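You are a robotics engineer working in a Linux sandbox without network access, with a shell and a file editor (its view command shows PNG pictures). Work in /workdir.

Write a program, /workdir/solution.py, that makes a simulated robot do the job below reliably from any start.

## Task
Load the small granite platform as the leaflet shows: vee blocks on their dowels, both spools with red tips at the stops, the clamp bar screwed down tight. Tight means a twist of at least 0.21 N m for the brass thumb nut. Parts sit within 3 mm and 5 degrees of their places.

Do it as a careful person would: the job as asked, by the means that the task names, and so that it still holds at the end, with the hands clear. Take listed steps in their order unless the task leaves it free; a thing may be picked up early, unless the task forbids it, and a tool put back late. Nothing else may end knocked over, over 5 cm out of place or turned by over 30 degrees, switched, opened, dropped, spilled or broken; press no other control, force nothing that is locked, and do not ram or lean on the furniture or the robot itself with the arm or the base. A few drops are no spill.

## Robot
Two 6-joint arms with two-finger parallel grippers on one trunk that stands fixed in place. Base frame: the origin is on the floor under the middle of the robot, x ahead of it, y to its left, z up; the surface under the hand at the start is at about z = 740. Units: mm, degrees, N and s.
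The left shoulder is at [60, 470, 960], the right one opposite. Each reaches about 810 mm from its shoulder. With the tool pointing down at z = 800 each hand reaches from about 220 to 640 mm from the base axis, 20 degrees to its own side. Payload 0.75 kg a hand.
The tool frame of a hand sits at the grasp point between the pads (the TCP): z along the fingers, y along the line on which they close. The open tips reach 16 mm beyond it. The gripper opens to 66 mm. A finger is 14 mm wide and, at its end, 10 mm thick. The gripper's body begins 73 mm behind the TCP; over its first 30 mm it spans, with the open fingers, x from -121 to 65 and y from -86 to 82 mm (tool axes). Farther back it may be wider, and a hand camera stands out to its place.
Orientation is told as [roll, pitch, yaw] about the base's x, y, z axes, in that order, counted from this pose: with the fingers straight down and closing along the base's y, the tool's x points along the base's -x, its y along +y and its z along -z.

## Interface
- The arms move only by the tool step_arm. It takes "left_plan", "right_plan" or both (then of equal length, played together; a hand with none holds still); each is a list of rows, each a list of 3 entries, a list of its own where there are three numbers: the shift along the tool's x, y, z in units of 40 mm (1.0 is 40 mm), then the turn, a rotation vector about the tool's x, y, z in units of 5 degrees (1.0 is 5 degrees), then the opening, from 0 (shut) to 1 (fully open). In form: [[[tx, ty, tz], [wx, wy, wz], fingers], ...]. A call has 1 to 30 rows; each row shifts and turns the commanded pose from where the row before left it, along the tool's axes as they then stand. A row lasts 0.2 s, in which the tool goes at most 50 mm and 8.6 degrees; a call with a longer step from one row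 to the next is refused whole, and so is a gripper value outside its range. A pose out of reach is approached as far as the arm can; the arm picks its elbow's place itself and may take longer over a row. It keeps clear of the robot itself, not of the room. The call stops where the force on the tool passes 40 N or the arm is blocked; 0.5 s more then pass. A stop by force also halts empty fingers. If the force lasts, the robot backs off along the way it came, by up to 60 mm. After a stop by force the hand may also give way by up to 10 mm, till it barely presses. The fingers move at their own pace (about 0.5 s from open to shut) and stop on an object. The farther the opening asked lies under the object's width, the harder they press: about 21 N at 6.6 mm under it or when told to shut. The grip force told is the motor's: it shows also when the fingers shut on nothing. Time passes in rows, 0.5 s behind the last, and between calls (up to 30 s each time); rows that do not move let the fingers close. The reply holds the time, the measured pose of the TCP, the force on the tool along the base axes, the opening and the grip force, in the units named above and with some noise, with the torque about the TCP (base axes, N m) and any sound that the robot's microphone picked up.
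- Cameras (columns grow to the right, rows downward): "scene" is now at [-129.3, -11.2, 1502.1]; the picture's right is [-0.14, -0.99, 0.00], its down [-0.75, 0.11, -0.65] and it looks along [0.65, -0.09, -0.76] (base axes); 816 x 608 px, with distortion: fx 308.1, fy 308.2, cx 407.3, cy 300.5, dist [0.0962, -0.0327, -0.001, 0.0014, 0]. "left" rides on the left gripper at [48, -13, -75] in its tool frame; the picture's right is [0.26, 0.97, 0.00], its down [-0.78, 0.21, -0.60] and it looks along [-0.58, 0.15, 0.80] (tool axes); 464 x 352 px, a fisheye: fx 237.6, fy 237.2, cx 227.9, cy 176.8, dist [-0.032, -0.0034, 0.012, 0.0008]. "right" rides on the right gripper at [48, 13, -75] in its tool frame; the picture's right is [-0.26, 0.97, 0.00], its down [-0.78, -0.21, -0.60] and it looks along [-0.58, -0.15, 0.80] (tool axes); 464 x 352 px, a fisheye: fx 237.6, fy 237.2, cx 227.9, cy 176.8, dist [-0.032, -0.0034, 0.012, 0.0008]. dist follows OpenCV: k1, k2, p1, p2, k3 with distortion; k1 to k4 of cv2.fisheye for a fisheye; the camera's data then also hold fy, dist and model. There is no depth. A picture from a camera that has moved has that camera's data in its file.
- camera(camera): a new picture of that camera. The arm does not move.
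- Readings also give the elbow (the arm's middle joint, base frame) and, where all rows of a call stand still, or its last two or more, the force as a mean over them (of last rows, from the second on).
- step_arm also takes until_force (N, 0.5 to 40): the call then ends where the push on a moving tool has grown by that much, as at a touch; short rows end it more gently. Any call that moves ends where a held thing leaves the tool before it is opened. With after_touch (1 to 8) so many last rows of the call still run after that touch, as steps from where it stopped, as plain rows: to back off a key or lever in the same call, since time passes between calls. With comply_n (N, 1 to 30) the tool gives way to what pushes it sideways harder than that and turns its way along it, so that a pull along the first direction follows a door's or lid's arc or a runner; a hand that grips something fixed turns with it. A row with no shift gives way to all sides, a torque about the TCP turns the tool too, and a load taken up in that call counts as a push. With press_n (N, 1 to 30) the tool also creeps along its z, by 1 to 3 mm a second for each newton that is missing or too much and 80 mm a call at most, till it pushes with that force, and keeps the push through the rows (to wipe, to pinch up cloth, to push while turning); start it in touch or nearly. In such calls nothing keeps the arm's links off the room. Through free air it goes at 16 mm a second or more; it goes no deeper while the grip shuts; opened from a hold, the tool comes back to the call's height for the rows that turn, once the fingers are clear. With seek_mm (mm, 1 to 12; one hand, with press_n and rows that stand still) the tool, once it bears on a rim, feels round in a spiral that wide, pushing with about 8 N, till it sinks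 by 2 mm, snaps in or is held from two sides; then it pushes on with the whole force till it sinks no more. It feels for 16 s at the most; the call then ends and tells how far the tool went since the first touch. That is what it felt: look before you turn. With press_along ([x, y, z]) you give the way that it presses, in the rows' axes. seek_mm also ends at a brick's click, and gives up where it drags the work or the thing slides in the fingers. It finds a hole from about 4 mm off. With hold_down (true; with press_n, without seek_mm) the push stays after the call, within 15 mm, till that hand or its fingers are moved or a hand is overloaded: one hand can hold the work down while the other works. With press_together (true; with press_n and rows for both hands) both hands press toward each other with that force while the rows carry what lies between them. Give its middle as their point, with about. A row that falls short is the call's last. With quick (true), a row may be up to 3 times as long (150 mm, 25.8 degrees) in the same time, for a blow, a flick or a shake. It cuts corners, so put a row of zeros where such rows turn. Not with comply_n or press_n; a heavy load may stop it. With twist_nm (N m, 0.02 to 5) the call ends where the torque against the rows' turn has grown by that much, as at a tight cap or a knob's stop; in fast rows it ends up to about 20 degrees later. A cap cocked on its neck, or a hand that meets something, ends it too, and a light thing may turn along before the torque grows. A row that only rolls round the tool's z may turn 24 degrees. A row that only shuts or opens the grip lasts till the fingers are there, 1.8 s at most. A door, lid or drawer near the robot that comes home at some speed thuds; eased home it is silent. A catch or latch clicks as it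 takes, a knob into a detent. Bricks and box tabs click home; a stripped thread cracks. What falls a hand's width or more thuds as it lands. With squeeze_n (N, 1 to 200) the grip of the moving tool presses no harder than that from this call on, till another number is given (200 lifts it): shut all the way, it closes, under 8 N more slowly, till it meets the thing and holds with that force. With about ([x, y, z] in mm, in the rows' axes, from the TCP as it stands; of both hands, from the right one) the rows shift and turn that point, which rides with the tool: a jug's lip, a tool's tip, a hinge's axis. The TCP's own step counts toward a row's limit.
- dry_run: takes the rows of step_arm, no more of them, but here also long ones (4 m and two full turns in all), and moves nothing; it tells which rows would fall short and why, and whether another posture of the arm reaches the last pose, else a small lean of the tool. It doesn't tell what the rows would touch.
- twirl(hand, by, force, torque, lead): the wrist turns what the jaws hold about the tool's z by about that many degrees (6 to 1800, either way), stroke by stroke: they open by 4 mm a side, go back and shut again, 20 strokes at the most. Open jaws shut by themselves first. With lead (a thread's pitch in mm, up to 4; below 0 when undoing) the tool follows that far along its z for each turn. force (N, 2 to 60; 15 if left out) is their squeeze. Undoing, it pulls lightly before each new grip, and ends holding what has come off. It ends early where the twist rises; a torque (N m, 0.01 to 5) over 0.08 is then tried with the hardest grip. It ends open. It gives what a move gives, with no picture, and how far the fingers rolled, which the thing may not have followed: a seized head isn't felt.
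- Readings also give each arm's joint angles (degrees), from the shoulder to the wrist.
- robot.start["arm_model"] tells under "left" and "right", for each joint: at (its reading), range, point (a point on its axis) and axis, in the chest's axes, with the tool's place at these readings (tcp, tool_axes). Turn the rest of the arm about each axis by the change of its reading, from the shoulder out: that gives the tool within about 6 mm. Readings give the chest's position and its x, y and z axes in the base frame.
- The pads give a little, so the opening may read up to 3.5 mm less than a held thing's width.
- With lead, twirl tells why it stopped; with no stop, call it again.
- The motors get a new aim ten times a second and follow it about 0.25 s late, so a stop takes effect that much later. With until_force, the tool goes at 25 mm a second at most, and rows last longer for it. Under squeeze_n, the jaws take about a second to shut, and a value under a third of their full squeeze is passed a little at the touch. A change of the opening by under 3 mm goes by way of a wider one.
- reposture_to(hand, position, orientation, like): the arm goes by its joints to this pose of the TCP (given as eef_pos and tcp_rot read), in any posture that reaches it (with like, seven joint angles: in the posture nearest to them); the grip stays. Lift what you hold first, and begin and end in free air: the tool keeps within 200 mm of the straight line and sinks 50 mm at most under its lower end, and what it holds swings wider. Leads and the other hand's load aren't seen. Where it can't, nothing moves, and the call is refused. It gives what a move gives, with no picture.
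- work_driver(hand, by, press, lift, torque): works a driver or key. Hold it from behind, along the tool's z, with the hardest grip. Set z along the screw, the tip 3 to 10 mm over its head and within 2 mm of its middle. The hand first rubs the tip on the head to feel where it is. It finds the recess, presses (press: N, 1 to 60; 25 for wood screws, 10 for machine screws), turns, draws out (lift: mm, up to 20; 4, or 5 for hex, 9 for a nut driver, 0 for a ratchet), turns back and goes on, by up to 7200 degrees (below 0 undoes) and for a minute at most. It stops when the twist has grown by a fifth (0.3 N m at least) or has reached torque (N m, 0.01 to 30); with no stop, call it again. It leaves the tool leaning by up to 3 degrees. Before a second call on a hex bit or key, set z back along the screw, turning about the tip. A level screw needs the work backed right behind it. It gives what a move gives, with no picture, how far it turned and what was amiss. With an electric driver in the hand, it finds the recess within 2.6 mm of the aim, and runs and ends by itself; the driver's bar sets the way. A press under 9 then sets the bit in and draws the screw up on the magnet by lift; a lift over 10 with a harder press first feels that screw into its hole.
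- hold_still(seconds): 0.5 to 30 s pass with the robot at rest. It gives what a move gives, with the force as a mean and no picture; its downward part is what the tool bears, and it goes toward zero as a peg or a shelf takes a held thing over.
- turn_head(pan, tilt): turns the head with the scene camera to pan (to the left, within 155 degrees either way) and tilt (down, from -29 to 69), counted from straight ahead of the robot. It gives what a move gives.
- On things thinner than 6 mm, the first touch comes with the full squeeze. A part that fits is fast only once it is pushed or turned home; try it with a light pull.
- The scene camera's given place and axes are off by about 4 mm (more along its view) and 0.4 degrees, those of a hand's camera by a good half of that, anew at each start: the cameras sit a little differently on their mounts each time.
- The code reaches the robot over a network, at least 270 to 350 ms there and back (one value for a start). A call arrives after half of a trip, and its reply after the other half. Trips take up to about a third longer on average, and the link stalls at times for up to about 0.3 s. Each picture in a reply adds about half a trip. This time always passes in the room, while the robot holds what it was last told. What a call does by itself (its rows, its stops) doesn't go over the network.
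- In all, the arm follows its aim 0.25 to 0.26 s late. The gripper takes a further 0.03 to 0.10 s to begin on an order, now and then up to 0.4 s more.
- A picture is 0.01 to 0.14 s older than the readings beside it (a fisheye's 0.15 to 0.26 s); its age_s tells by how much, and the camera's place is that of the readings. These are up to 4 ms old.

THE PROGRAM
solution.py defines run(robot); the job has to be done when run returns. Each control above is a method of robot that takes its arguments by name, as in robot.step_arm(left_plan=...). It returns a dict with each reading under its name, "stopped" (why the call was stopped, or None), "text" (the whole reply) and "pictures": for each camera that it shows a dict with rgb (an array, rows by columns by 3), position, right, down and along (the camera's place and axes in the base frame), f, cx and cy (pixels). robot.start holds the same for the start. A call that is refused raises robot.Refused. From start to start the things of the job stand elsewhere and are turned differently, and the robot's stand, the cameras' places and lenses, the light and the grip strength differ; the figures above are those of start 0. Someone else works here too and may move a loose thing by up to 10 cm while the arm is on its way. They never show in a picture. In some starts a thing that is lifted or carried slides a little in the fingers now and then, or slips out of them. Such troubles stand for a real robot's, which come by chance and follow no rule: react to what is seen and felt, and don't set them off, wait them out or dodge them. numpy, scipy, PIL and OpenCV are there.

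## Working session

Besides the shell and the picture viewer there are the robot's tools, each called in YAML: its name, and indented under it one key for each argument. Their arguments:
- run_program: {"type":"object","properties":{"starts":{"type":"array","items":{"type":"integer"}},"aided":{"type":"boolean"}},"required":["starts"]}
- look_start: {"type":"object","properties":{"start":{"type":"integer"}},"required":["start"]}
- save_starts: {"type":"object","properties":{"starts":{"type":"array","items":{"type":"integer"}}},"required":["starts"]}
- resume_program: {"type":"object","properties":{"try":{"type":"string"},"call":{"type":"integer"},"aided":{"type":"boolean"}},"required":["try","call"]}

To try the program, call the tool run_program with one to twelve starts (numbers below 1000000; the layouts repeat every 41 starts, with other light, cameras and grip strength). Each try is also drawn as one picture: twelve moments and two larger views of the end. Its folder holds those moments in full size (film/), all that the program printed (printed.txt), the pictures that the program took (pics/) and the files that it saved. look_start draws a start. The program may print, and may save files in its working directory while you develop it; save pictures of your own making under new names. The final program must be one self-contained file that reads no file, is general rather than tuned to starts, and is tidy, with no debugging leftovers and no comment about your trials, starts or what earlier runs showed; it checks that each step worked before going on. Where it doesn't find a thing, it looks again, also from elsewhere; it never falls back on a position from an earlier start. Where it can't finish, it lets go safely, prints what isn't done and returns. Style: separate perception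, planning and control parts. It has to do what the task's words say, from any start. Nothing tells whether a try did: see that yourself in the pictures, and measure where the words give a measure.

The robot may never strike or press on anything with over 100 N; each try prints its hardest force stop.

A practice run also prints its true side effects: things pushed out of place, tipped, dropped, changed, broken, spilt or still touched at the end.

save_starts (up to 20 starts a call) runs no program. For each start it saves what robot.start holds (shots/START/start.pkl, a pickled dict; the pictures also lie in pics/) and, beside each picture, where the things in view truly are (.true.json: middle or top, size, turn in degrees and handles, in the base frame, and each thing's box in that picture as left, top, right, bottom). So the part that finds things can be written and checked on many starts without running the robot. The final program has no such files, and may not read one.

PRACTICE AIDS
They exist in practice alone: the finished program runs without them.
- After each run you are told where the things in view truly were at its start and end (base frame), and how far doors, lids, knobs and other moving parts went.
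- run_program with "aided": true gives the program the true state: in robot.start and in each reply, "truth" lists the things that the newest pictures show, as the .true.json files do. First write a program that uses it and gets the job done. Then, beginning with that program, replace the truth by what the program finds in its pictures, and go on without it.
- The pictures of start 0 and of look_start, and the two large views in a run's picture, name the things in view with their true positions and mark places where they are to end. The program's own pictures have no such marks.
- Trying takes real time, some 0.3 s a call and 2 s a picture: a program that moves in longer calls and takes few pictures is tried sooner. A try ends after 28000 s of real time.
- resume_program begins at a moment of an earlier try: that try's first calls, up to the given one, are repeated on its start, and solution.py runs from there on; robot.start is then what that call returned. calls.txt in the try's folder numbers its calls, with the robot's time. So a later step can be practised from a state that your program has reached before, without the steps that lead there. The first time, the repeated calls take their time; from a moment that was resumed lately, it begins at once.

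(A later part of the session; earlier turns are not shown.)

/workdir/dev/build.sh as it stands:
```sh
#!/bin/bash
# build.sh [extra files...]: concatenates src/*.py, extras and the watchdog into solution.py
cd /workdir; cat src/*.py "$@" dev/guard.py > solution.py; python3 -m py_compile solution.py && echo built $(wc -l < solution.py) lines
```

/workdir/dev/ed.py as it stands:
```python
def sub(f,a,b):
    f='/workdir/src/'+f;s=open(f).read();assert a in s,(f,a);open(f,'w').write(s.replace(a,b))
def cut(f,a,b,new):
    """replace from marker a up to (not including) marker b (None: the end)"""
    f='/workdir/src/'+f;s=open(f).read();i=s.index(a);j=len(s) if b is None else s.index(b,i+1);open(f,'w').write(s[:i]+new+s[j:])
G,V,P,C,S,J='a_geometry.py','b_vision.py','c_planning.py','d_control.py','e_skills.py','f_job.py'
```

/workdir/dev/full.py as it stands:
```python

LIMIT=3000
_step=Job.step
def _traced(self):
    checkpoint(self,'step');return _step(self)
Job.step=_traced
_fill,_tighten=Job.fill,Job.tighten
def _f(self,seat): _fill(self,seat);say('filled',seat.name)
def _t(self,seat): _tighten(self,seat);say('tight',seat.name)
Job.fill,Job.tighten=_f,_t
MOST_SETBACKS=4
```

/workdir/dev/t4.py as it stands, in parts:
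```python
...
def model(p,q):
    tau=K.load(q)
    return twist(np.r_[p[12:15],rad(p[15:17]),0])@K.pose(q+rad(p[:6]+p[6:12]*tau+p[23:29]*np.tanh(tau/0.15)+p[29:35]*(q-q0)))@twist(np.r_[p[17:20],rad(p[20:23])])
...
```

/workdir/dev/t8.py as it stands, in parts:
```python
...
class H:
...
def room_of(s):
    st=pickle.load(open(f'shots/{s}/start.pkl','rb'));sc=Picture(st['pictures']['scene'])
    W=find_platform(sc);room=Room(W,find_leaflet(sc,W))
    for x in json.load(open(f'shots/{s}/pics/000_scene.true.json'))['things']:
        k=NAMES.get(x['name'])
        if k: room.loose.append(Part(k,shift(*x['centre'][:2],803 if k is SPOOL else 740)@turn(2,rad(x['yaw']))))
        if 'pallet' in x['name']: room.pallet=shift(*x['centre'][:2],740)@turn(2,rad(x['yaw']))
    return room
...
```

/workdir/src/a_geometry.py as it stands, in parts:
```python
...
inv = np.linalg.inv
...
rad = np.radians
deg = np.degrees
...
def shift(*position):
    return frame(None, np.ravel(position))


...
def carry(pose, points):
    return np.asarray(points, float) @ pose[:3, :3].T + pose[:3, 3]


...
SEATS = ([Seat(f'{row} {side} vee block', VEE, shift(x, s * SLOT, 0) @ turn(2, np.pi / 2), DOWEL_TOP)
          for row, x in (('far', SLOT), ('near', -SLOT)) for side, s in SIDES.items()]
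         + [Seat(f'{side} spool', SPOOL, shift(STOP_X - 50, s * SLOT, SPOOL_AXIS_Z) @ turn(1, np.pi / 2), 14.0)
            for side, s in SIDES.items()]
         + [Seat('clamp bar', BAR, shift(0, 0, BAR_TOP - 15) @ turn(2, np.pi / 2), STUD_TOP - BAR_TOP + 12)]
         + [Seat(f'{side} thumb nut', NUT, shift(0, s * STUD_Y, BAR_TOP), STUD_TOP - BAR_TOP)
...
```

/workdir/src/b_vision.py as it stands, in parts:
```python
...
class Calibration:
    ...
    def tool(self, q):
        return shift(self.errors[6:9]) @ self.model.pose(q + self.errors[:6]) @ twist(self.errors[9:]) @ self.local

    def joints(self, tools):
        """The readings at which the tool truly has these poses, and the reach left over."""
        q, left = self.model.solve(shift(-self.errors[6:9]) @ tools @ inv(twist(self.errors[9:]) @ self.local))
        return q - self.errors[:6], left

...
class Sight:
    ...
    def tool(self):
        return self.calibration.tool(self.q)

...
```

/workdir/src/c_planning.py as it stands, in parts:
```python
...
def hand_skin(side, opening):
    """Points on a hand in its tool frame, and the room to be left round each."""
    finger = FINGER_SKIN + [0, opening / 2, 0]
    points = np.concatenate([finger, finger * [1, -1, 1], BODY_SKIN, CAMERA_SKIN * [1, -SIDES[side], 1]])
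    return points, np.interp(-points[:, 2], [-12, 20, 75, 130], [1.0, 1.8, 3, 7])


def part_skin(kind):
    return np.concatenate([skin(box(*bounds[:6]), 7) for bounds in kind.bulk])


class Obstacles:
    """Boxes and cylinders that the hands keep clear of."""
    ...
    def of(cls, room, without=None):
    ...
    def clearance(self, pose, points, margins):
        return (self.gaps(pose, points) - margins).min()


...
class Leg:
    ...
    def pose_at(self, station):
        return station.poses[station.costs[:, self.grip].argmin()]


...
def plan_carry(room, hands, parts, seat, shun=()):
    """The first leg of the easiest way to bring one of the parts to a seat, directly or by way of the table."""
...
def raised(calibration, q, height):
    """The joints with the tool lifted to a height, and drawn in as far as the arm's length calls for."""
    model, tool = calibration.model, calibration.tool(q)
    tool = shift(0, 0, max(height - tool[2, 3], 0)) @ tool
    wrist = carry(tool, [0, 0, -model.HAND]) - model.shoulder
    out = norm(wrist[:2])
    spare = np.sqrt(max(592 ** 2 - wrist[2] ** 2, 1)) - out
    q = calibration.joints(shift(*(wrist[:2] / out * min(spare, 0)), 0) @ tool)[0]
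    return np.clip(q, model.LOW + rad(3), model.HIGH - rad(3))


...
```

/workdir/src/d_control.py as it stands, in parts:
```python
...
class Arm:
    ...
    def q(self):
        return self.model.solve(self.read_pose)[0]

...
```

```bash
cd /workdir; cat src/b_vision.py
```

```text
# ======================================================================================
# Perception
# ======================================================================================

class Picture:
    """A camera's picture with its lens; `pose` is the camera's place as the robot tells it."""

    def __init__(self, data):
        self.rgb = np.asarray(data['rgb'])[..., :3]
        self.size = np.array(self.rgb.shape[1::-1])
        self.focal = np.array([data['f'], data.get('fy', data['f'])], float)
        self.centre = np.array([data['cx'], data['cy']], float)
        self.fisheye = data.get('model') == 'fisheye'
        self.lens = np.r_[np.asarray(data.get('dist', ()), float), np.zeros(5)][:4 if self.fisheye else 5]
        u, _, v = np.linalg.svd(np.array([data['right'], data['down'], data['along']], float).T)
        self.pose = frame(u @ v, data['position'])
        self.channels = self._channels()

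    def _channels(self):
        """Brightness and colour contrasts, after making the bright grey surroundings neutral."""
        rgb = self.rgb.astype(np.float32)
        some = rgb[::4, ::4].reshape(-1, 3)
        light = some.mean(1)
        plain = some[(light > np.percentile(light, 55)) & (some.max(1) < 252) & (np.ptp(some, axis=1) < 0.3 * light)]
        grey = np.median(plain, axis=0) if len(plain) > 50 else np.full(3, 200.0, np.float32)
        r, g, b = np.moveaxis(rgb * (150 / np.maximum(grey, 20)), -1, 0)
        return {'light': (r + g + b) / 3, 'blue': b - r, 'orange': r - b, 'brass': (r + g) / 2 - b, 'red': r - g}

    def mask(self, paint):
        """The pixels that show a paint."""
        if 'is ' + paint not in self.channels:
            light, warm, red = (cv2.GaussianBlur(self.channels[c], (0, 0), 0.6) for c in ('light', 'orange', 'red'))
            hue = red / np.maximum(warm, 1)
            vivid = warm > 12 + 0.2 * light
            self.channels['is ' + paint] = {'blue': -warm > 11 + 0.19 * light, 'brass': vivid & (hue < 0.42),
                                            'orange': vivid & (hue >= 0.42) & (hue < 0.8),
                                            'red': vivid & (hue >= 0.8)}[paint]
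        return self.channels['is ' + paint]

    def pixels(self, points):
        """Where points, given in the camera's frame, are seen."""
        k = self.lens.tolist()
        if self.fisheye:
            off = np.hypot(points[..., 0], points[..., 1]) + 1e-12
            angle = np.arctan2(off, points[..., 2])
            a2 = angle * angle
            flat = points[..., :2] * (angle * (1 + a2 * (k[0] + a2 * (k[1] + a2 * (k[2] + a2 * k[3])))) / off)[..., None]
        else:
            x, y = (np.clip(points[..., i] / np.maximum(points[..., 2], 1e-3), -1.7, 1.7) for i in (0, 1))
            r2 = x * x + y * y
            gain = 1 + r2 * (k[0] + r2 * (k[1] + r2 * k[4]))
            flat = np.stack([x * gain + 2 * k[2] * x * y + k[3] * (r2 + 2 * x * x),
                             y * gain + k[2] * (r2 + 2 * y * y) + 2 * k[3] * x * y], -1)
        return flat * self.focal.astype(flat.dtype) + self.centre.astype(flat.dtype)

    def rays(self, pixels):
        pixels = np.asarray(pixels, float).reshape(-1, 1, 2)
        matrix = np.array([[self.focal[0], 0, self.centre[0]], [0, self.focal[1], self.centre[1]], [0, 0, 1]])
        undo = cv2.fisheye.undistortPoints if self.fisheye else cv2.undistortPoints
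        flat = undo(pixels, matrix, self.lens).reshape(-1, 2)
        return unit(np.c_[flat, np.ones(len(flat))])

    def shows(self, pixels, border=4):
        inside = ((pixels > border) & (pixels < self.size - 1 - border)).all(-1)
        return inside & (norm(pixels - self.centre, axis=-1) < self.size[0] / 2 - border) if self.fisheye else inside

    def sample(self, image, pixels):
        flat = np.resize(pixels.astype(np.float32), (pixels.size // 512 + 1, 256, 2))
        values = cv2.remap(image, flat, None, cv2.INTER_LINEAR, borderMode=cv2.BORDER_REPLICATE)
        return values.ravel()[:pixels.size // 2].reshape(pixels.shape[:-1])


def cast(bodies, rays):
    """Distance and paint of the first thing on each ray; bodies are (shape, pose in the camera's frame)."""
    depth, paint = np.full(len(rays), np.inf), np.full(len(rays), 'none', dtype='U8')
    for shape, pose in bodies:
        eye, ways = -pose[:3, 3] @ pose[:3, :3], rays @ pose[:3, :3]
        for solid in shape.solids:
            to = solid.middle - eye
            near = np.nonzero(to @ to - (ways @ to) ** 2 <= solid.radius ** 2)[0]
            if not len(near):
                continue
            slope = ways[near] @ solid.planes[:, :3].T
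            reach = -(solid.planes[:, :3] @ eye + solid.planes[:, 3]) / np.where(np.abs(slope) < 1e-12, 1e-12, slope)
            enter = np.where(slope < 0, reach, -np.inf).max(1)
            hit = (enter <= np.where(slope >= 0, reach, np.inf).min(1)) & (enter > 0) & (enter < depth[near])
            depth[near[hit]], paint[near[hit]] = enter[hit], solid.paint
    return depth, paint


def edge_rule(inner, outer):
    """The channel in which an outline shows, the sign of its step (0: either) and the least step."""
    colours = ('blue', 'orange', 'brass', 'red')
    if (inner, outer) == ('brass', 'orange'):
        return 'red', -1, 7
    if inner in colours:
        return inner, 1, 7
    if inner == 'hole':
        return ('blue', -1, 6) if outer == 'blue' else ('light', -1, 8)
    if inner == 'steel' and outer in colours:
        return outer, -1, 7
    if outer == 'finger':
        return ('light', 1, 12) if inner == 'steel' else None
    if inner == 'plate' and outer in ('granite', 'side'):
        return 'light', 1, 12
    if outer in ('plate', 'none'):
        if inner in ('black', 'granite', 'pallet', 'finger'):
            return 'light', -1, 14
        if inner in ('post', 'stud', 'dowel', 'steel'):
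            return 'light', 0, 10
    if inner in ('post', 'stud', 'steel') and outer in ('granite', 'side', 'pallet', 'black'):
        return 'light', 1, 12
    return None


def outline(picture, shape, pose, others, spacing):
    """Points on a shape's visible outlines: in its frame, in the picture, their normals, the paints on both sides."""
    eye = -pose[:3, 3] @ pose[:3, :3]
    front = shape.faces[..., :3] @ eye + shape.faces[..., 3] > 0
    edges = np.nonzero(front[:, 0] != front[:, 1])[0]
    ends = picture.pixels(carry(pose, shape.ends[edges]))
    counts = np.clip(norm(ends[:, 0] - ends[:, 1], axis=1) / spacing + 0.8, 0, 70).astype(int)
    share = (np.arange(counts.sum()) - np.repeat(np.cumsum(counts) - counts, counts) + 0.5) / np.repeat(counts, counts)
    edges = np.repeat(edges, counts)
    along = shape.ends[edges, 1] - shape.ends[edges, 0]
    points = shape.ends[edges, 0] + along * share[:, None]
    seen, along = carry(pose, points), along @ pose[:3, :3].T
    rays, pixels = unit(seen), picture.pixels(seen)
    out = unit(np.cross(seen, along))
    out *= -np.sign((out * carry(pose, shape.inside[edges])).sum(1))[:, None]
    normals = unit(picture.pixels(seen + along * 1e-3) - pixels)[:, ::-1] * [1, -1]
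    normals *= np.sign(((picture.pixels(rays + out * 1e-3) - pixels) * normals).sum(1))[:, None]
    probes = unit(np.concatenate([rays + out * k / picture.focal[0] for k in (0.05, 2.0, -1.2)]))
    depth, paint = (a.reshape(3, -1) for a in cast([(shape, pose)] + list(others), probes))
    inner = shape.paints[edges]
    good = (picture.shows(pixels) & (rays[:, 2] > 0.3) & (depth[0] > norm(seen, axis=1) - 0.7)
            & (paint[0] == paint[1]) & (paint[2] == inner) & (paint[0] != inner))
    good &= np.array([edge_rule(a, b) is not None for a, b in zip(inner, paint[0])], bool)
    return points[good], pixels[good], normals[good], inner[good], paint[0][good]


def find_edges(picture, pixels, normals, inner, outer, reach):
    """How far along each normal the picture shows the expected edge (nan where it does not)."""
    offsets = np.full(len(pixels), np.nan)
    steps = np.arange(-reach - 1.5, reach + 1.6, 0.5)
    places = steps[2:-2]
    for pair in set(zip(inner, outer)):
        channel, sign, least = edge_rule(*pair)
        these = (inner == pair[0]) & (outer == pair[1])
        normal = normals[these][:, None, None]
        grid = (pixels[these][:, None, None] + normal * steps[:, None, None]
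                + normal[..., ::-1] * [1, -1] * np.array([[-1.0], [0], [1]]))
        profile = picture.sample(picture.channels[channel], grid).mean(2)
        drop = profile[:, :-4] - profile[:, 4:]
        drop = drop * sign if sign else np.abs(drop)
        before, peak, after = drop[:, :-2], drop[:, 1:-1], drop[:, 2:]
        merit = np.where((peak >= before) & (peak >= after) & (peak > least),
                         np.sqrt(np.abs(peak)) * (1 - 0.5 * (places[1:-1] / reach) ** 2), 0)
        at = np.arange(len(merit)), merit.argmax(1)
        fine = 0.25 * (before[at] - after[at]) / np.minimum(before[at] - 2 * peak[at] + after[at], -1e-6)
        offsets[these] = np.where(merit[at] > 0, places[1:-1][at[1]] + fine, np.nan)
    return offsets


class Fit:
    """A shape's pose in the camera's frame, fitted to the picture's edges.

    The pose may shift and turn in the frame `pivot`, by about `spread` (three mm, three degrees).
    Of the `expected` points of the outline, `count`, or that `share`, were found where the fit has it; `doubt` is the spread that is left.
    """

    EDGE_NOISE = 0.6

    def __init__(self, picture, shape, pose, others, pivot, spread, reaches=(8, 5, 3, 2), spacing=3.0):
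        spread = np.r_[spread[:3], rad(spread[3:])]
        rest, change = inv(pivot) @ pose, np.zeros(6)
        self.pose, self.share, self.count, self.expected, self.doubt = pose, 0.0, 0, 0, spread
        self.weight = np.zeros((6, 6))
        for reach in reaches:
            points, pixels, normals, inner, outer = outline(picture, shape, self.pose, others, spacing)
            offsets = find_edges(picture, pixels, normals, inner, outer, reach)
            found, self.expected = np.isfinite(offsets), len(offsets)
            if found.sum() < 6:
                self.share = 0.0
                return
            points, normals = carry(rest, points[found]), normals[found]
            aims = pixels[found] + normals * offsets[found, None]
            for scale in reach * np.array([0.6, 0.4, 0.3, 0.25, 0.25]):
                turned = points @ twist(change)[:3, :3].T
                seen = carry(pivot, turned + change[:3])
                now = picture.pixels(seen)
                misses = ((now - aims) * normals).sum(1)
                slope = np.stack([((picture.pixels(seen + pivot[:3, i] * 0.01) - now) * normals).sum(1) * 100
                                  for i in range(3)], 1)
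                slope = np.c_[slope, np.cross(turned, slope)]
                trust = 1 / (1 + (misses / scale) ** 2) ** 1.5 / max(self.EDGE_NOISE, scale) ** 2
                self.weight = slope.T @ (slope * trust[:, None])
                total = self.weight + np.diag(spread ** -2.0)
                change = change - np.linalg.solve(total, slope.T @ (trust * misses) + change / spread ** 2)
            self.pose = pivot @ twist(change) @ rest
            self.count = int((np.abs(misses) < 0.9).sum())
            self.share, self.doubt = self.count / len(found), np.sqrt(np.diag(inv(total)))
        self.change = change


def finger_bodies(mount, opening, shapes=FINGER_COVER):
    """The fingers as their own camera sees them; `mount` is the tool's pose in the camera's frame."""
    return [(shapes[s], mount @ shift(0, s * opening / 2, 0)) for s in (-1, 1)]


def rim(half_x, half_y, z, count=14):
    """Points round a rectangle: near side, far side, right side, left side."""
    t = np.linspace(-1, 1, count)
    one = np.ones(count)
    return np.concatenate([np.c_[x * half_x, y * half_y, z * one] for x, y in ((-one, t), (one, t), (t, -one), (t, one))])


def grid_of(xs, ys, z):
    return np.stack(np.meshgrid(xs, ys, [z]), -1).reshape(-1, 3)


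def search_pattern(picture, bright, dark, cap, places, yaws):
    """The upright pose at which a thing's `bright` points most outshine its `dark` ones, pair by pair."""
    light = cv2.GaussianBlur(picture.channels['light'], (0, 0), 0.8) / 150
    view = inv(picture.pose)

    def best_of(places, yaws):
        seen = carry(view, places).astype(np.float32)[:, None, None]
        arms = [(carry(turn(2, yaw), [bright, dark]) @ view[:3, :3].T).astype(np.float32) for yaw in yaws]
        values = np.array([picture.sample(light, picture.pixels(seen + arm)) for arm in arms])
        scores = np.clip((values[:, :, 0] - values[:, :, 1]) / cap, -1, 1).mean(-1)
        best = np.unravel_index(np.argsort(-scores, axis=None)[:5], scores.shape)
        return [(scores[i, j], places[j], yaws[i]) for i, j in zip(*best)]

    near = np.arange(-8, 8.1, 2)
    score, place, yaw = max((best_of(place + grid_of(near, near, 0), yaw + (yaws[1] - yaws[0]) * np.arange(-3, 4) / 4)[0]
                             for _, place, yaw in best_of(places, yaws)), key=lambda found: found[0])
    return score, shift(place) @ turn(2, yaw)


def find_platform(picture):
    """The platform's pose in the scene picture: a bright plate on a dark slab. None if it is not there."""
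    bright = np.r_[rim(60, 106, 0, 7), rim(104, 150, -62, 7)[:7]]
    dark = np.r_[rim(79, 130, -12, 7), rim(90, 140, -45, 7)[:7]]
    places = grid_of(np.arange(380, 760, 8.0), np.arange(-300, 320, 8.0), PLATE_Z)
    score, pose = search_pattern(picture, bright, dark, 0.6, places, rad(np.arange(-24, 25, 6)))
    seen = inv(picture.pose) @ pose
    fit = Fit(picture, PLATFORM, seen, [], seen, [6, 6, 0.01, 0.01, 0.01, 3], (3, 2, 2))
    return picture.pose @ fit.pose if score > 0.4 and fit.share > 0.3 else None


def find_leaflet(picture, platform):
    """The pose of the leaflet behind the platform; as near as it could stand where it does not show."""
    lean = turn(1, LEAFLET_LEAN)
    face = lean @ shift(0, 0, 152) @ turn(1, np.pi / 2)
    x, y, _ = platform[:3, 3]
    places = grid_of(x + np.arange(90, 260, 6.0), y + np.arange(-240, 240, 6.0), TABLE_Z)
    score, pose = search_pattern(picture, carry(face, rim(148, 206, 0, 9)), carry(face, rim(160, 218, 0, 9)), 0.2,
                                 places, rad(np.arange(-21, 22, 3)))
    return (pose if score > 0.35 else shift(x + 100, y, TABLE_Z)) @ lean


def find_pallet(picture, platform):
    """The pose of the dark pallet in the scene picture, or None."""
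    places = grid_of(np.arange(200, platform[0, 3] + 60, 11.0), np.arange(-400, 500, 11.0), TABLE_Z)
    places = places[(np.abs(places - platform[:3, 3])[:, :2] > [120, 180]).any(1)]
    _, pose = search_pattern(picture, rim(90, 62, 17, 7), rim(66, 24, 30, 7), 0.5, places, rad(np.arange(0, 180, 15)))
    seen = inv(picture.pose) @ pose
    fit = Fit(picture, PALLET, seen, [(PLATFORM, inv(picture.pose) @ platform)], seen,
              [8, 8, 0.01, 0.01, 0.01, 8], (5, 3, 2), 2.0)
    return picture.pose @ fit.pose if fit.share > 0.6 else None


def register_platform(picture, guess, mount, others):
    """Fit the platform in a hand's picture whose camera pose may be several degrees off."""
    coarse = np.stack(np.meshgrid(*(np.arange(0, n, 2.0) for n in picture.size)), -1)
    hidden = np.isfinite(cast(others, picture.rays(coarse))[0]).reshape(coarse.shape[:2]) | ~picture.shows(coarse)
    hidden = cv2.resize(hidden.astype(np.uint8), tuple(picture.size), interpolation=cv2.INTER_NEAREST)
    tone = np.where(cv2.dilate(hidden, np.ones((9, 9))) > 0, 0, np.clip((picture.channels['light'] - 90) / 30, -1, 1))
    tone = cv2.GaussianBlur(tone.astype(np.float32), (0, 0), 2)
    points = carry(inv(mount) @ guess, np.r_[rim(62, 109, 0), rim(79, 128, -12), rim(100, 162, -12)])
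    signs = np.repeat([1.0, -1.0, 0.5], len(points) // 3)
    spread = np.r_[7, 7, 7, rad([3.5] * 3)]
    tries = np.random.default_rng(0).normal(size=(6000, 6))
    moved = np.einsum('nij,kj->nki', Rotation.from_rotvec(tries[:, 3:] * spread[3:]).as_matrix(), points)
    pixels = picture.pixels(carry(mount, moved + (tries * spread)[:, None, :3]))
    score = (picture.sample(tone, pixels) * picture.shows(pixels) * signs).mean(1) - 0.002 * (tries ** 2).sum(1)
    fits = []
    for k in np.argsort(-score)[:6]:
        start = mount @ twist(tries[k] * spread) @ inv(mount) @ guess
        fits.append(Fit(picture, PLATFORM, start, others, mount, [10, 10, 10, 4, 4, 4], (10, 7, 5, 3, 2), 4.0))
        if fits[-1].share > 0.75:
            break
    return max(fits, key=lambda fit: fit.share)


def find_mount(picture, tool, opening):
    """The tool's pose in its camera's frame, set right by where the picture shows the fingertips."""
    told = inv(picture.pose) @ tool
    fingers = Shape([(corners * [1, s, 1] + [0, s * opening / 2, 0], 'finger')
                     for s in (-1, 1) for corners in finger_pieces()])
    fit = Fit(picture, fingers, told, [], frame(told[:3, :3]), [2.5] * 3 + [0.3] * 3, (20, 14, 8, 5, 3, 2), 4.0)
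    return shift(carry(fit.pose, PAD) - carry(told, PAD)) @ told if fit.share > 0.4 else None


class Patch:
    """The picture round one spot, straightened, with the pixels of one paint at +1, hidden ones at 0, others at -1."""

    def __init__(self, picture, camera, spot, kind, others):
        self.kind, self.eye = kind, camera[:3, 3]
        self.half, distance = 56, norm(spot - self.eye)
        self.focal = distance * self.half / (1.9 * kind.radius + 14)
        ahead = unit(carry(inv(camera), spot))
        straight = least_turn([0, 0, 1.0], ahead)
        self.camera = camera @ straight
        steps = np.arange(-self.half, self.half + 1) / self.focal
        rays = unit(carry(straight, grid_of(steps, steps, 1.0)))
        pixels = picture.pixels(rays)
        paint = picture.sample(picture.mask(kind.paint).astype(np.float32), pixels) * 2 - 1
        hidden = ~picture.shows(pixels, 0) | (cast(others, rays)[0] < distance - 0.6 * kind.radius)
        self.image = np.where(hidden & (paint < 0), 0, paint).reshape(len(steps), -1).astype(np.float32)

    def pixels(self, points):
        seen = carry(inv(self.camera), points)
        return seen[..., :2] / seen[..., 2:] * self.focal + self.half

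    def match(self, pose):
        """Slide the part's silhouette over the patch's middle; gives the agreement and the pose that is moved there."""
        drawn = np.zeros(self.image.shape, np.uint8)
        solids = [s for s in self.kind.shape.solids if s.paint != 'hole']
        for solid in sorted(solids, key=lambda s: -norm(carry(pose, s.middle) - self.eye)):
            hull = cv2.convexHull((self.pixels(carry(pose, solid.corners)) * 16).astype(np.int32))
            cv2.fillConvexPoly(drawn, hull, int(solid.paint == self.kind.paint), cv2.LINE_8, 4)
        if not drawn.any():
            return 0.0, pose
        ring = cv2.dilate(drawn, np.ones((9, 9))) - drawn
        x, y, w, h = cv2.boundingRect(drawn + ring)
        pattern = (drawn / drawn.sum() - ring / ring.sum())[y:y + h, x:x + w].astype(np.float32) / 2
        scores = cv2.matchTemplate(self.image, pattern, cv2.TM_CCORR)
        covering = np.pad(drawn + ring, 2 * self.half)[3 * self.half + y::-1, 3 * self.half + x::-1]
        _, score, _, (u, v) = cv2.minMaxLoc(scores * covering[:scores.shape[0], :scores.shape[1]])
        middle = carry(pose, self.kind.middle)
        ray = self.camera[:3, :3] @ np.r_[self.pixels(middle) + [u - x, v - y] - self.half, self.focal]
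        return score, shift(self.eye + ray * (middle[2] - self.eye[2]) / ray[2] - middle) @ pose


def fit_part(picture, camera, part, others, spread, reaches=(8, 5, 3, 2)):
    """Fit a part's pose, which may shift and turn about its middle along the room's axes."""
    seen = inv(camera)
    return Fit(picture, part.kind.shape, seen @ part.pose, others, seen @ shift(part.middle), spread, reaches, 2.0)


def paint_rays(picture, camera, kind):
    """The rays, in the room, to the blobs of a part's paint; the largest blob comes first."""
    _, _, stats, centres = cv2.connectedComponentsWithStats(picture.mask(kind.paint).astype(np.uint8))
    rays = []
    for area, centre in sorted(zip(stats[1:, cv2.CC_STAT_AREA], map(tuple, centres[1:])), reverse=True)[:30]:
        ray = camera[:3, :3] @ picture.rays(centre)[0]
        distance = (camera[2, 3] - TABLE_Z) / max(-ray[2], 1e-6)
        if distance < 1600 and area >= max(8, 70 * (picture.focal[0] / distance) ** 2):
            rays.append(ray)
    return rays


def at_height(camera, ray, z):
    return camera[:3, 3] + ray * (z - camera[2, 3]) / ray[2]


def match_part(picture, camera, kind, ray, stand, others):
    """The agreement and pose of a part that shows on a ray and lies as `stand` does, but for its place and yaw."""
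    painted = np.mean([s.middle for s in kind.shape.solids if s.paint == kind.paint], axis=0)
    spot = at_height(camera, ray, carry(stand, painted)[2])
    patch = Patch(picture, camera, spot, kind, others)
    axial = kind.round and abs(stand[2, 2]) > 0.99
    poses = [turn(2, yaw) @ stand for yaw in rad(np.arange(0, 1 if axial else 360, 10 if kind is BAR else 15))]
    pose = max((patch.match(shift(spot - carry(pose, painted)) @ pose) for pose in poses), key=lambda m: m[0])[1]
    return max((patch.match(turned_about(pose, turn(2, yaw), carry(pose, kind.middle)))
                for yaw in rad([0] if axial else [-6, -3, 0, 3, 6])), key=lambda m: m[0])


def stands_on(room, camera, kind, ray):
    """The ways in which a part that shows on a ray may lie, each with a handicap for the less usual ones."""
    stands = []
    for floor in (TABLE_Z, PLATE_Z, PLATE_Z - 12):
        spot = at_height(camera, ray, floor + 12)
        if room.in_work_area(spot) and floor in room.floors(spot, 20):
            stands += [(shift(0, 0, floor) @ rest, 0.06 * (k > 0) + 0.03 * (floor > TABLE_Z))
                       for k, rest in enumerate(kind.rests[:1] if kind is SPOOL else kind.rests)]
    tip = at_height(camera, ray, POCKET_Z + 85)
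    if kind is SPOOL and room.in_work_area(tip) and TABLE_Z in room.floors(tip, -20):
        stands.append((shift(0, 0, POCKET_Z + 50), 0.0))
    return stands


def find_parts(picture, camera, room, kind, others, near=None):
    """The loose parts of one kind in a picture, all or those within 130 mm of a point."""
    parts, others = [], list(others)
    for ray in paint_rays(picture, camera, kind):
        taken = parts + [part for part in room.seated.values() if part.kind is kind]
        if near is not None and norm(np.cross(near - camera[:3, 3], ray)) > 130:
            continue
        if any(norm(np.cross(part.middle - camera[:3, 3], ray)) < min(kind.radius * 0.6, 14) for part in taken):
            continue
        matches = [(match_part(picture, camera, kind, ray, stand, others), handicap)
                   for stand, handicap in stands_on(room, camera, kind, ray)]
        matches = sorted(((score - handicap, pose) for (score, pose), handicap in matches), key=lambda m: -m[0])
        if matches and matches[0][0] > 0.5:
            part = Part(kind, matches[0][1], [pose for score, pose in matches[1:3] if score > matches[0][0] - 0.15])
            if all(norm(part.middle - other.middle) > 17 for other in taken):
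                parts.append(part)
    return parts


class Calibration:
    """Where one hand truly is. The joints' offsets and the arm's place are learnt from views of the platform."""

    SPREAD = np.r_[rad([1.5] * 6), 7, 7, 5, 1, 1, 1, rad([0.4] * 3)]
    SCATTER = np.diag(np.r_[[0.8] * 3, rad([0.25] * 3)] ** 2)
    DRIFT = np.diag(np.r_[[3.0] * 3, rad([0.8] * 3)] ** 2)

    def __init__(self, model, told, mount):
        self.model, self.told, self.mount = model, told, mount
        self.errors, self.views = np.zeros(15), []
        self.local = np.eye(4)      # what the newest view adds; it holds only near that view

    def tool(self, q):
        return shift(self.errors[6:9]) @ self.model.pose(q + self.errors[:6]) @ twist(self.errors[9:]) @ self.local

    def joints(self, tools):
        """The readings at which the tool truly has these poses, and the reach left over."""
        q, left = self.model.solve(shift(-self.errors[6:9]) @ tools @ inv(twist(self.errors[9:]) @ self.local))
        return q - self.errors[:6], left

    def learn(self, q, tool, weight, lasting):
        self.local = np.eye(4)
        noise = inv(weight + np.eye(6) * 1e-6)
        if lasting:
            self.views = self.views[:6] + self.views[6:][-30:] + [(q, tool, inv(noise + self.SCATTER))]
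            for _ in range(3):
                total, pull = np.diag(self.SPREAD ** -2.0), -self.errors / self.SPREAD ** 2
                for at, seen, trust in self.views:
                    now = self.tool(at)
                    miss = untwist(inv(now) @ seen)
                    slope = np.c_[self.model.jacobian(at), np.r_[now[:3, :3].T, np.zeros((3, 3))], np.eye(6)]
                    trust = trust / np.sqrt(1 + miss @ trust @ miss / 20)
                    total, pull = total + slope.T @ trust @ slope, pull + slope.T @ trust @ miss
                self.errors = self.errors + np.linalg.solve(total, pull)
        self.local = twist(self.DRIFT @ np.linalg.solve(self.DRIFT + noise, untwist(inv(self.tool(q)) @ tool)))


class Sight:
    """A picture of a hand's camera, with the hand's pose at that moment."""

    def __init__(self, picture, calibration, opening, room):
        self.picture, self.calibration, self.room = picture, calibration, room
        self.q = calibration.model.solve(picture.pose @ calibration.told)[0]
        self.covers = finger_bodies(calibration.mount, opening)

    @property
    def tool(self):
        return self.calibration.tool(self.q)

    @property
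    def camera(self):
        return self.tool @ inv(self.calibration.mount)

    def locate_hand(self, lasting=True):
        """Set the hand's pose right by the platform; tells whether the platform showed well enough."""
        mount, guess = self.calibration.mount, inv(self.camera) @ self.room.platform
        others = self.covers + self.room.bodies(self.camera, platform=False)
        if self.calibration.views:
            fits = [Fit(self.picture, PLATFORM, guess, others, mount, [4, 4, 4, 1.2, 1.2, 1.2], reaches)
                    for reaches in ((5, 3, 2), (12, 8, 5, 3, 2))]
            fit = max(fits, key=lambda fit: fit.count)
        if not self.calibration.views or fit.share < 0.6:
            fit = register_platform(self.picture, guess, mount, others)
        if fit.share < 0.6 or fit.count < 40:
            return False
        self.calibration.learn(self.q, self.room.platform @ inv(fit.pose) @ mount, fit.weight, lasting)
        return True

    def measure(self, part, spread, poses=None):
        """The best fit of a part, from its pose or from each of several; the fit's pose is made the room's."""
        others = self.covers + self.room.bodies(self.camera, without=part)
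        scale = self.picture.focal[0] / norm(part.middle - self.camera[:3, 3])
        wide = float(np.clip(1.2 * spread[0] * scale, 5, 14))
        fits = [fit_part(self.picture, self.camera, Part(part.kind, pose), others, spread, reaches)
                for pose in poses or [part.pose] for reaches in ((4, 3, 2), (wide, 0.6 * wide, 3, 2))]
        fit = max(fits, key=lambda fit: fit.share)
        fit.pose = self.camera @ fit.pose
        return fit

    def check_seat(self, seat):
        """The fit of the part in a seat, and whether it sits right; None where too little of it shows to tell."""
        part = self.room.seated[seat]
        fit = self.measure(part, [2, 2, 3, 2, 2, 2])
        off = offset(fit.pose, part.pose)
        across = inv(part.pose)[:2, :3] @ off[3:] if seat.kind.round else off[3:]
        right = (fit.share > seat.kind.least_share and norm(off[:2]) < 2.3 and -3.5 < off[2] < 2.5 + 2 * (seat.kind is NUT)
                 and norm(across) < rad(4))
        note('  seat', seat.name, round(fit.share, 2), fit.count, fit.expected, off[:3], deg(off[3:]), fit.doubt[:3], right)
        return fit, right if fit.expected >= 30 else None

    def measure_held(self, kind, gripped):
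        """The pose in the tool's frame of the part between the fingers, and whether it has left the pose `gripped`."""
        mount = self.calibration.mount
        others = self.covers + self.room.bodies(self.camera)

        def fit_from(pose, spread):
            fits = (Fit(self.picture, kind.shape, mount @ pose, others, mount @ shift(PAD), spread, reaches, 2.5)
                    for reaches in ((4, 3, 2), (12, 8, 5, 3, 2)))
            return max(fits, key=lambda fit: fit.share)

        best = steady = fit_from(gripped, [2, 1, 2, 0.6, 2, 2])
        for angle in (0, -12, 12, -25, 25, -45, 45):
            for x, z in ((0, 0), (0, 5), (5, 0), (-5, 0)):
                if best.share < 0.8:
                    fit = fit_from(shift(x, 0, z) @ turned_about(gripped, turn(1, rad(angle)), PAD), [3, 1.5, 3, 3, 8, 6])
                    best = fit if fit.share > best.share + 0.05 else best
        if best.share < 0.5 or best.count < 25:
            return None, True
        self.covers = self.covers + [(kind.shape, best.pose)]
        return inv(mount) @ best.pose, best is not steady
```

```bash
cd /workdir; time python3 dev/t8.py 9 18 0 2>&1 | cut -c1-170
```

```text
start 9 [596.  52.]
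    far left vee block left pinch 0 ang 315 tilt 45 45 left 301 32  cost 5.1 SEAT way 3 2.6 0.2
    far right vee block left pinch 5 ang 310 tilt 50 50 left 277 29  cost 4.3 SEAT way 3 1.3 0.4
    near left vee block left pinch 0 ang 335 tilt 24 25 left 113 41  cost 0.5 SEAT way 3 0.1 0.2
    near right vee block left pinch 0 ang 40 tilt 40 40 left 329 23 cam up cost 2.4 SEAT way NO WAY 0.0 0.3
    left spool left pinch 1 ang 45 tilt 45 45 left 162 270  cost 4.7 [487. 316.] way 3 1.3 0.1
    left spool left pinch 0 ang 115 tilt 24 28 left 61 51 cam up cost 1.1 SEAT way 3 0.1 0.2
    right spool left pinch 1 ang 45 tilt 45 45 left 133 270  cost 5.7 [487. 316.] way 3 1.7 0.1
    right spool left pinch 1 ang 115 tilt 24 38 left 68 28 cam up cost 2.1 SEAT way 3 0.2 0.2
    clamp bar right pinch 5 ang 0 tilt 0 0 left 163 140  cost 7.8 [ 391. -140.] way 2 1.7 0.1
    clamp bar left pinch 0 ang 310 tilt 50 50 left 94 29  cost 5.6 SEAT way 2 2.0 0.2
    left thumb nut left pinch 0 ang 340 tilt 19 20 left 43 33  cost 0.5 SEAT way 2 0.0 0.1
    right thumb nut right pinch 0 ang 320 tilt 40 40 left 116 42  cost 1.3 SEAT way 3 0.1 0.2
start 18 [491.   8.]
    far left vee block left pinch 0 ang 25 tilt 25 25 left 220 35 cam up cost 1.3 SEAT way 3 0.6 0.2
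    far right vee block left pinch 5 ang 35 tilt 35 35 left 184 36 cam up cost 2.6 SEAT way 3 1.7 0.4
    near left vee block left pinch 0 ang 5 tilt 4 5 left 251 36  cost 0.0 SEAT way 3 0.1 0.3
    near right vee block left pinch 2 ang 335 tilt 24 24 left 114 32  cost 0.9 SEAT way 3 0.1 0.2
    left spool left pinch 1 ang 45 tilt 45 45 left 124 242  cost 3.4 [502. 296.] way 3 1.5 0.2
    left spool left pinch 1 ang 105 tilt 14 15 left 80 33 cam up cost 0.2 SEAT way 3 0.1 0.3
    right spool left pinch 1 ang 50 tilt 50 40 left 201 307  cost 3.9 [454. 368.] way 3 1.5 0.3
    right spool left pinch 1 ang 115 tilt 24 28 left 114 36 cam up cost 0.6 SEAT way 3 0.1 0.3
    clamp bar right pinch 5 ang 30 tilt 29 30 left 198 31 cam up cost 0.8 SEAT way 2 0.0 0.3
    left thumb nut right pinch 0 ang 315 tilt 45 45 left 194 35  cost 1.6 SEAT way 3 0.1 0.3
    right thumb nut right pinch 0 ang 10 tilt 10 10 left 290 37  cost 0.1 SEAT way 2 0.0 0.2
start 0 [495. -37.]
    far left vee block right pinch 6 ang 330 tilt 30 30 left 32 33  cost 2.7 SEAT way 3 2.1 0.2
    far right vee block right pinch 0 ang 25 tilt 25 25 left 50 53 cam up cost 2.0 SEAT way 2 0.3 0.5
    near left vee block left pinch 0 ang 20 tilt 19 20 left 203 33 cam up cost 0.3 SEAT way 3 0.0 0.4
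    near right vee block left pinch 0 ang 5 tilt 4 4 left 90 182  cost 2.1 [314. 107.] way 3 1.3 0.2
    near right vee block right pinch 0 ang 340 tilt 19 20 left 32 87  cost 0.6 SEAT way 3 0.1 0.2
    left spool left pinch 1 ang 305 tilt 55 35 left 152 227 cam up cost 4.3 [482. 275.] way 3 2.1 0.3
    left spool left pinch 1 ang 120 tilt 29 30 left 52 30 cam up cost 1.0 SEAT way 3 0.2 0.2
    right spool right pinch 1 ang 45 tilt 45 45 left 245 253  cost 4.3 [ 530. -349.] way 3 1.1 0.3
    right spool right pinch 1 ang 100 tilt 10 10 left 82 39  cost 0.1 SEAT way 3 0.1 0.2
    clamp bar right pinch 5 ang 20 tilt 19 20 left 254 34 cam up cost 0.4 SEAT way 2 0.0 0.2
    left thumb nut right pinch 0 ang 325 tilt 35 35 left 162 36  cost 1.0 SEAT way 2 0.0 0.1
    right thumb nut right pinch 0 ang 5 tilt 4 4 left 360 39  cost 0.0 SEAT way 2 0.0 0.2
real	0m35.495s
user	0m35.520s
sys	0m0.304s
```

```bash
cd /workdir; cat > dev/t19.py <<'E'
exec(open('dev/t8.py').read().split("if __name__")[0])
hands=[H('left'),H('right')]
room=room_of(9)
for seat in SEATS[:4]:
    parts=[p for p in room.loose if p.kind is seat.kind]
    leg=plan_carry(room,hands,parts,seat);part=leg.part
    if seat is SEATS[3]:
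        g=seat.kind.grips[leg.grip];A=leg.pose_at(leg.start)@g;B=leg.pose_at(leg.end)@g;c=leg.hand.calibration
        pts,mg=hand_skin(leg.hand.side,seat.kind.widths[leg.grip]);ps=carry(inv(g),part_skin(seat.kind))
        O=Obstacles.of(room,part);P=np.r_[pts,ps];M=np.r_[mg,np.full(len(ps),2)]
        for n,T in (('A',A),('B',B)):
            print(n,T[:3,3],T[:3,2])
            for z in (0,10,18,32,45,60,80,120):
                U=shift(0,0,z)@T;q=raised(c,c.joints(shift(0,0,15)@T)[0],U[2,3])
                print(z,O.clearance(U,P,M).round(1),c.joints(U)[1].round(),deg(c.joints(U)[0]),O.clearance(c.tool(q),P,M).round(1),(c.tool(q)-U)[:3,3])
    part.pose=room.platform@seat.pose;room.loose.remove(part);room.seated[seat]=part
E
python3 dev/t19.py
```

```text
A [391.32 247.45 769.78] [ 0.46 -0.45 -0.77]
0 -2.0 330.0 [ -29.17   24.65  137.08 -154.81   22.75  -11.98] 13.0 [-0.  0. 15.]
10 8.0 331.0 [ -29.17   22.47  137.33 -152.68   21.01  -14.27] 13.0 [-0.  0.  5.]
18 16.0 332.0 [ -29.17   20.73  137.48 -150.65   19.62  -16.44] 16.0 [-0.  0.  0.]
32 18.0 332.0 [ -29.17   17.75  137.61 -146.15   17.18  -21.18] 18.0 [-0.  0.  0.]
45 18.0 332.0 [ -29.17   15.03  137.6  -140.5    14.99  -27.06] 18.0 [ 0.   -0.02  0.01]
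60 18.0 331.0 [ -29.17   11.99  137.42 -131.38   12.67  -36.45] 18.0 [ 0.17 -6.87  4.33]
80 18.0 329.0 [ -29.17    8.1   136.92 -113.01   10.3   -55.19] 18.0 [ -4.5  -14.34   6.52]
120 18.0 320.0 [ -29.17    1.06  135.01  -62.99   10.64 -105.95] 18.0 [-12.69  -8.02  -2.24]
B [548.96  13.65 837.78] [ 0.64  0.   -0.77]
0 -2.0 23.0 [-51.71  59.91  43.14  37.6   55.97 112.39] -0.6 [-0.  0. 15.]
10 -1.0 23.0 [-51.71  59.14  42.72  37.12  56.92 113.26] -0.6 [-0.  0.  5.]
18 2.1 22.0 [-51.71  58.57  42.28  36.73  57.72 113.97] 2.1 [-0. -0. -0.]
32 16.0 21.0 [-51.71  57.68  41.32  36.06  59.21 115.26] 16.0 [-0. -0. -0.]
45 18.0 19.0 [-51.71  56.98  40.18  35.43  60.7  116.5 ] 18.0 [-0.  0. -0.]
60 18.0 17.0 [-51.71  56.36  38.52  34.73  62.57 117.99] 18.0 [-0.  0.  0.]
80 18.0 14.0 [-51.71  55.88  35.63  33.8   65.36 120.11] 18.0 [-0.22  0.28 -0.  ]
120 18.0 5.0 [-51.71  57.    25.78  31.98  72.69 125.18] 18.0 [-5.84  7.39 -0.  ]
```

```bash
cd /workdir; python3 - <<'E'
exec(open('dev/ed.py').read())
sub(P,'''    q = calibration.joints(shift(*(wrist[:2] / out * min(spare, 0)), 0) @ tool)[0]
    return np.clip(q, model.LOW + rad(3), model.HIGH - rad(3))
''','''    lifted = calibration.joints(shift(*(wrist[:2] / out * min(spare, 0)), 0) @ tool)[0]
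    if abs(lifted[3] - q[3]) > rad(25):     # a nearly straight wrist would whip round
        lifted[3:] = q[3:]
    return np.clip(lifted, model.LOW + rad(3), model.HIGH - rad(3))
''')
E
time python3 dev/t8.py 9 2>&1 | cut -c1-170 | head -5; dev/build.sh dev/trace.py dev/full.py
```

```text
start 9 [596.  52.]
    far left vee block left pinch 0 ang 315 tilt 45 45 left 301 32  cost 5.1 SEAT way 3 3.1 0.2
    far right vee block left pinch 5 ang 310 tilt 50 50 left 277 29  cost 4.3 SEAT way 3 1.8 0.4
    near left vee block left pinch 0 ang 335 tilt 24 25 left 113 41  cost 0.5 SEAT way 3 0.1 0.2
    near right vee block left pinch 0 ang 40 tilt 40 40 left 329 23 cam up cost 2.4 SEAT way 3 0.1 1.0
built 2164 lines
real	0m20.358s
user	0m20.068s
sys	0m0.372s
```

run_program:
  starts: [18,0,2,8]
  aided: false

```text
start 18: the program ran to its end; ended at 662 s after 248 calls; force stops 0; side effects: none; picture: runs/021_start18/film.png
truly, at the start (base frame, mm): blue vee block middle [364.0, 433.0, 755.0], turned 118.0 degrees; blue vee block middle [322.0, 217.0, 755.0], turned -14.0 degrees; blue vee block middle [558.0, 233.0, 755.0], turned -164.0 degrees; blue vee block middle [438.0, 298.0, 755.0], turned -169.0 degrees; red-tipped spool middle [338.0, 135.0, 803.0], turned -89.0 degrees; red-tipped spool middle [339.0, 65.0, 803.0], turned -89.0 degrees; orange clamp bar middle [351.0, -220.0, 747.0], turned 126.0 degrees; brass thumb nut middle [469.0, -185.0, 748.0], turned -55.0 degrees; brass thumb nut middle [343.0, -365.0, 748.0], turned -176.0 degrees; twin spool pallet middle [338.0, 100.0, 757.0], turned -89.0 degrees
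truly, at the end (base frame, mm): blue vee block middle [533.0, 48.0, 823.0], turned -90.0 degrees; blue vee block middle [457.0, 48.0, 823.0], turned 90.0 degrees; blue vee block middle [457.0, -28.0, 823.0], turned -90.0 degrees; blue vee block middle [533.0, -28.0, 823.0], turned -90.0 degrees; red-tipped spool middle [496.0, 48.0, 840.0], turned 90.0 degrees; red-tipped spool middle [339.0, 65.0, 803.0], turned -89.0 degrees; orange clamp bar middle [351.0, -220.0, 747.0], turned 126.0 degrees; brass thumb nut middle [469.0, -185.0, 748.0], turned -55.0 degrees; brass thumb nut middle [343.0, -365.0, 748.0], turned -176.0 degrees; twin spool pallet middle [338.0, 100.0, 757.0], turned -89.0 degrees; new element middle [375.0, 780.0, 771.0], turned -90.0 degrees
[50 105.5] filled far left vee block
[82 173.0] filled far right vee block
[123 250.1] filled near left vee block
[149 301.6] filled near right vee block
[203 438.4] filled left spool
setback: the spool is not where it was
setback: no grip on the spool was found
setback: no grip on the spool was found
setback: no grip on the spool was found
setback: no grip on the spool was found
not done: the right spool is not in place; the clamp bar is not in place; the left thumb nut is not in place; the right thumb nut is not in place
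real 845 cpu 184

start 0: the program ran to its end; ended at 854 s after 392 calls; force stops 0; side effects: none; picture: runs/021_start0/film.png
truly, at the start (base frame, mm): blue vee block middle [349.0, 316.0, 755.0], turned 57.0 degrees; blue vee block middle [305.0, 144.0, 755.0], turned 158.0 degrees; blue vee block middle [477.0, 176.0, 755.0], turned -23.0 degrees; blue vee block middle [378.0, 89.0, 755.0], turned 134.0 degrees; red-tipped spool middle [347.0, -19.0, 803.0], turned -115.0 degrees; red-tipped spool middle [318.0, -83.0, 803.0], turned -115.0 degrees; orange clamp bar middle [418.0, -339.0, 747.0], turned 81.0 degrees; brass thumb nut middle [282.0, -447.0, 748.0], turned 137.0 degrees; brass thumb nut middle [534.0, -240.0, 748.0], turned 51.0 degrees; twin spool pallet middle [332.0, -51.0, 757.0], turned -115.0 degrees
truly, at the end (base frame, mm): blue vee block middle [457.0, -78.0, 823.0], turned 90.0 degrees; blue vee block middle [533.0, -2.0, 823.0], turned 90.0 degrees; blue vee block middle [457.0, -2.0, 823.0], turned 90.0 degrees; blue vee block middle [533.0, -78.0, 823.0], turned 90.0 degrees; red-tipped spool middle [496.0, -2.0, 840.0], turned -90.0 degrees; red-tipped spool middle [366.0, -278.0, 751.0], turned 170.0 degrees; orange clamp bar middle [418.0, -339.0, 747.0], turned 81.0 degrees; brass thumb nut middle [282.0, -447.0, 748.0], turned 137.0 degrees; brass thumb nut middle [534.0, -240.0, 748.0], turned 51.0 degrees; new element middle [375.0, 730.0, 771.0], turned -90.0 degrees
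[45 98.1] filled far left vee block
[75 152.5] filled far right vee block
[113 226.5] filled near left vee block
setback: the left hand stopped: stopped in row 3 (left hand): the held thing left the tool; the commanded pose is now the measured one
setback: the vee block is not where it was
[263 496.2] filled near right vee block
[314 626.4] filled left spool
setback: the spool is not in the fingers
setback: no grip on the spool was found
setback: the spool is not where it was
not done: the right spool is not in place; the clamp bar is not in place; the left thumb nut is not in place; the right thumb nut is not in place
real 1057 cpu 164

start 2: the program ran to its end; ended at 879 s after 366 calls; force stops 2, the hardest at 40 N; side effects: none; picture: runs/021_start2/film.png
truly, at the start (base frame, mm): blue vee block middle [411.0, 341.0, 755.0], turned 15.0 degrees; blue vee block middle [486.0, 194.0, 755.0], turned -108.0 degrees; blue vee block middle [538.0, 338.0, 755.0], turned -148.0 degrees; blue vee block middle [395.0, 236.0, 755.0], turned -117.0 degrees; red-tipped spool middle [392.0, 81.0, 803.0], turned -114.0 degrees; red-tipped spool middle [363.0, 17.0, 803.0], turned -114.0 degrees; orange clamp bar middle [465.0, -376.0, 747.0], turned -153.0 degrees; brass thumb nut middle [351.0, -177.0, 748.0], turned 34.0 degrees; brass thumb nut middle [393.0, -256.0, 748.0], turned 118.0 degrees; twin spool pallet middle [378.0, 49.0, 757.0], turned -114.0 degrees
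truly, at the end (base frame, mm): blue vee block middle [583.0, -28.0, 823.0], turned -90.0 degrees; blue vee block middle [507.0, -28.0, 823.0], turned -90.0 degrees; blue vee block middle [583.0, 48.0, 823.0], turned -90.0 degrees; blue vee block middle [507.0, 48.0, 823.0], turned 90.0 degrees; red-tipped spool middle [546.0, 48.0, 840.0], turned -90.0 degrees; red-tipped spool middle [545.0, -28.0, 840.0], turned -87.0 degrees; orange clamp bar middle [516.0, 14.0, 859.0], turned 71.0 degrees; brass thumb nut middle [351.0, -177.0, 748.0], turned 34.0 degrees; brass thumb nut middle [393.0, -256.0, 748.0], turned 118.0 degrees; new element middle [425.0, 780.0, 771.0], turned -90.0 degrees
[49 119.2] filled far left vee block
[79 190.5] filled far right vee block
[107 241.4] filled near left vee block
[143 303.5] filled near right vee block
[241 541.5] filled left spool
[296 681.5] filled right spool
setback: the clamp bar is not in the fingers
setback: the right hand stopped: stopped in row 3 (right hand): the force on the tool passed its limit at 40 N (the readings are from after the stop); the commanded pose is now the measured one
setback: the right hand stopped: stopped in row 4 (right hand): the force on the tool passed its limit at 40 N (the readings are from after the stop); the commanded pose is now the measured one
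setback: no grip on the spool was found
setback: no grip on the spool was found
not done: the clamp bar is not in place; the left thumb nut is not in place; the right thumb nut is not in place
real 1122 cpu 228

start 8: the program ran to its end; ended at 974 s after 377 calls; force stops 0; side effects: none; picture: runs/021_start8/film.png
truly, at the start (base frame, mm): blue vee block middle [469.0, 390.0, 755.0], turned 16.0 degrees; blue vee block middle [342.0, 198.0, 755.0], turned -123.0 degrees; blue vee block middle [632.0, 308.0, 755.0], turned -94.0 degrees; blue vee block middle [450.0, 152.0, 755.0], turned 113.0 degrees; red-tipped spool middle [336.0, 65.0, 803.0], turned -88.0 degrees; red-tipped spool middle [339.0, -5.0, 803.0], turned -88.0 degrees; orange clamp bar middle [363.0, -190.0, 747.0], turned -91.0 degrees; brass thumb nut middle [424.0, -219.0, 748.0], turned -74.0 degrees; brass thumb nut middle [453.0, -321.0, 748.0], turned 42.0 degrees; twin spool pallet middle [337.0, 30.0, 757.0], turned -88.0 degrees
truly, at the end (base frame, mm): blue vee block middle [583.0, -2.0, 823.0], turned 90.0 degrees; blue vee block middle [507.0, -78.0, 823.0], turned -90.0 degrees; blue vee block middle [583.0, -78.0, 823.0], turned -90.0 degrees; blue vee block middle [507.0, -2.0, 823.0], turned -90.0 degrees; red-tipped spool middle [546.0, -2.0, 841.0], turned -90.0 degrees; red-tipped spool middle [546.0, -78.0, 841.0], turned 90.0 degrees; orange clamp bar middle [319.0, -280.0, 747.0], turned -90.0 degrees; brass thumb nut middle [424.0, -219.0, 748.0], turned -74.0 degrees; brass thumb nut middle [453.0, -321.0, 748.0], turned 42.0 degrees; new element middle [425.0, 730.0, 771.0], turned -90.0 degrees
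[46 106.4] filled far left vee block
[75 185.5] filled far right vee block
[105 245.2] filled near left vee block
[156 347.4] filled near right vee block
setback: the left hand stopped: stopped in row 22 (left hand): the held thing left the tool; the commanded pose is now the measured one
[235 560.3] filled left spool
[329 785.8] filled right spool
setback: the clamp bar is not where it was
setback: a part has left its seat
setback: no grip on the spool was found
setback: no grip on the spool was found
not done: the left spool is not in place; the clamp bar is not in place; the left thumb nut is not in place; the right thumb nut is not in place
real 1173 cpu 261
```

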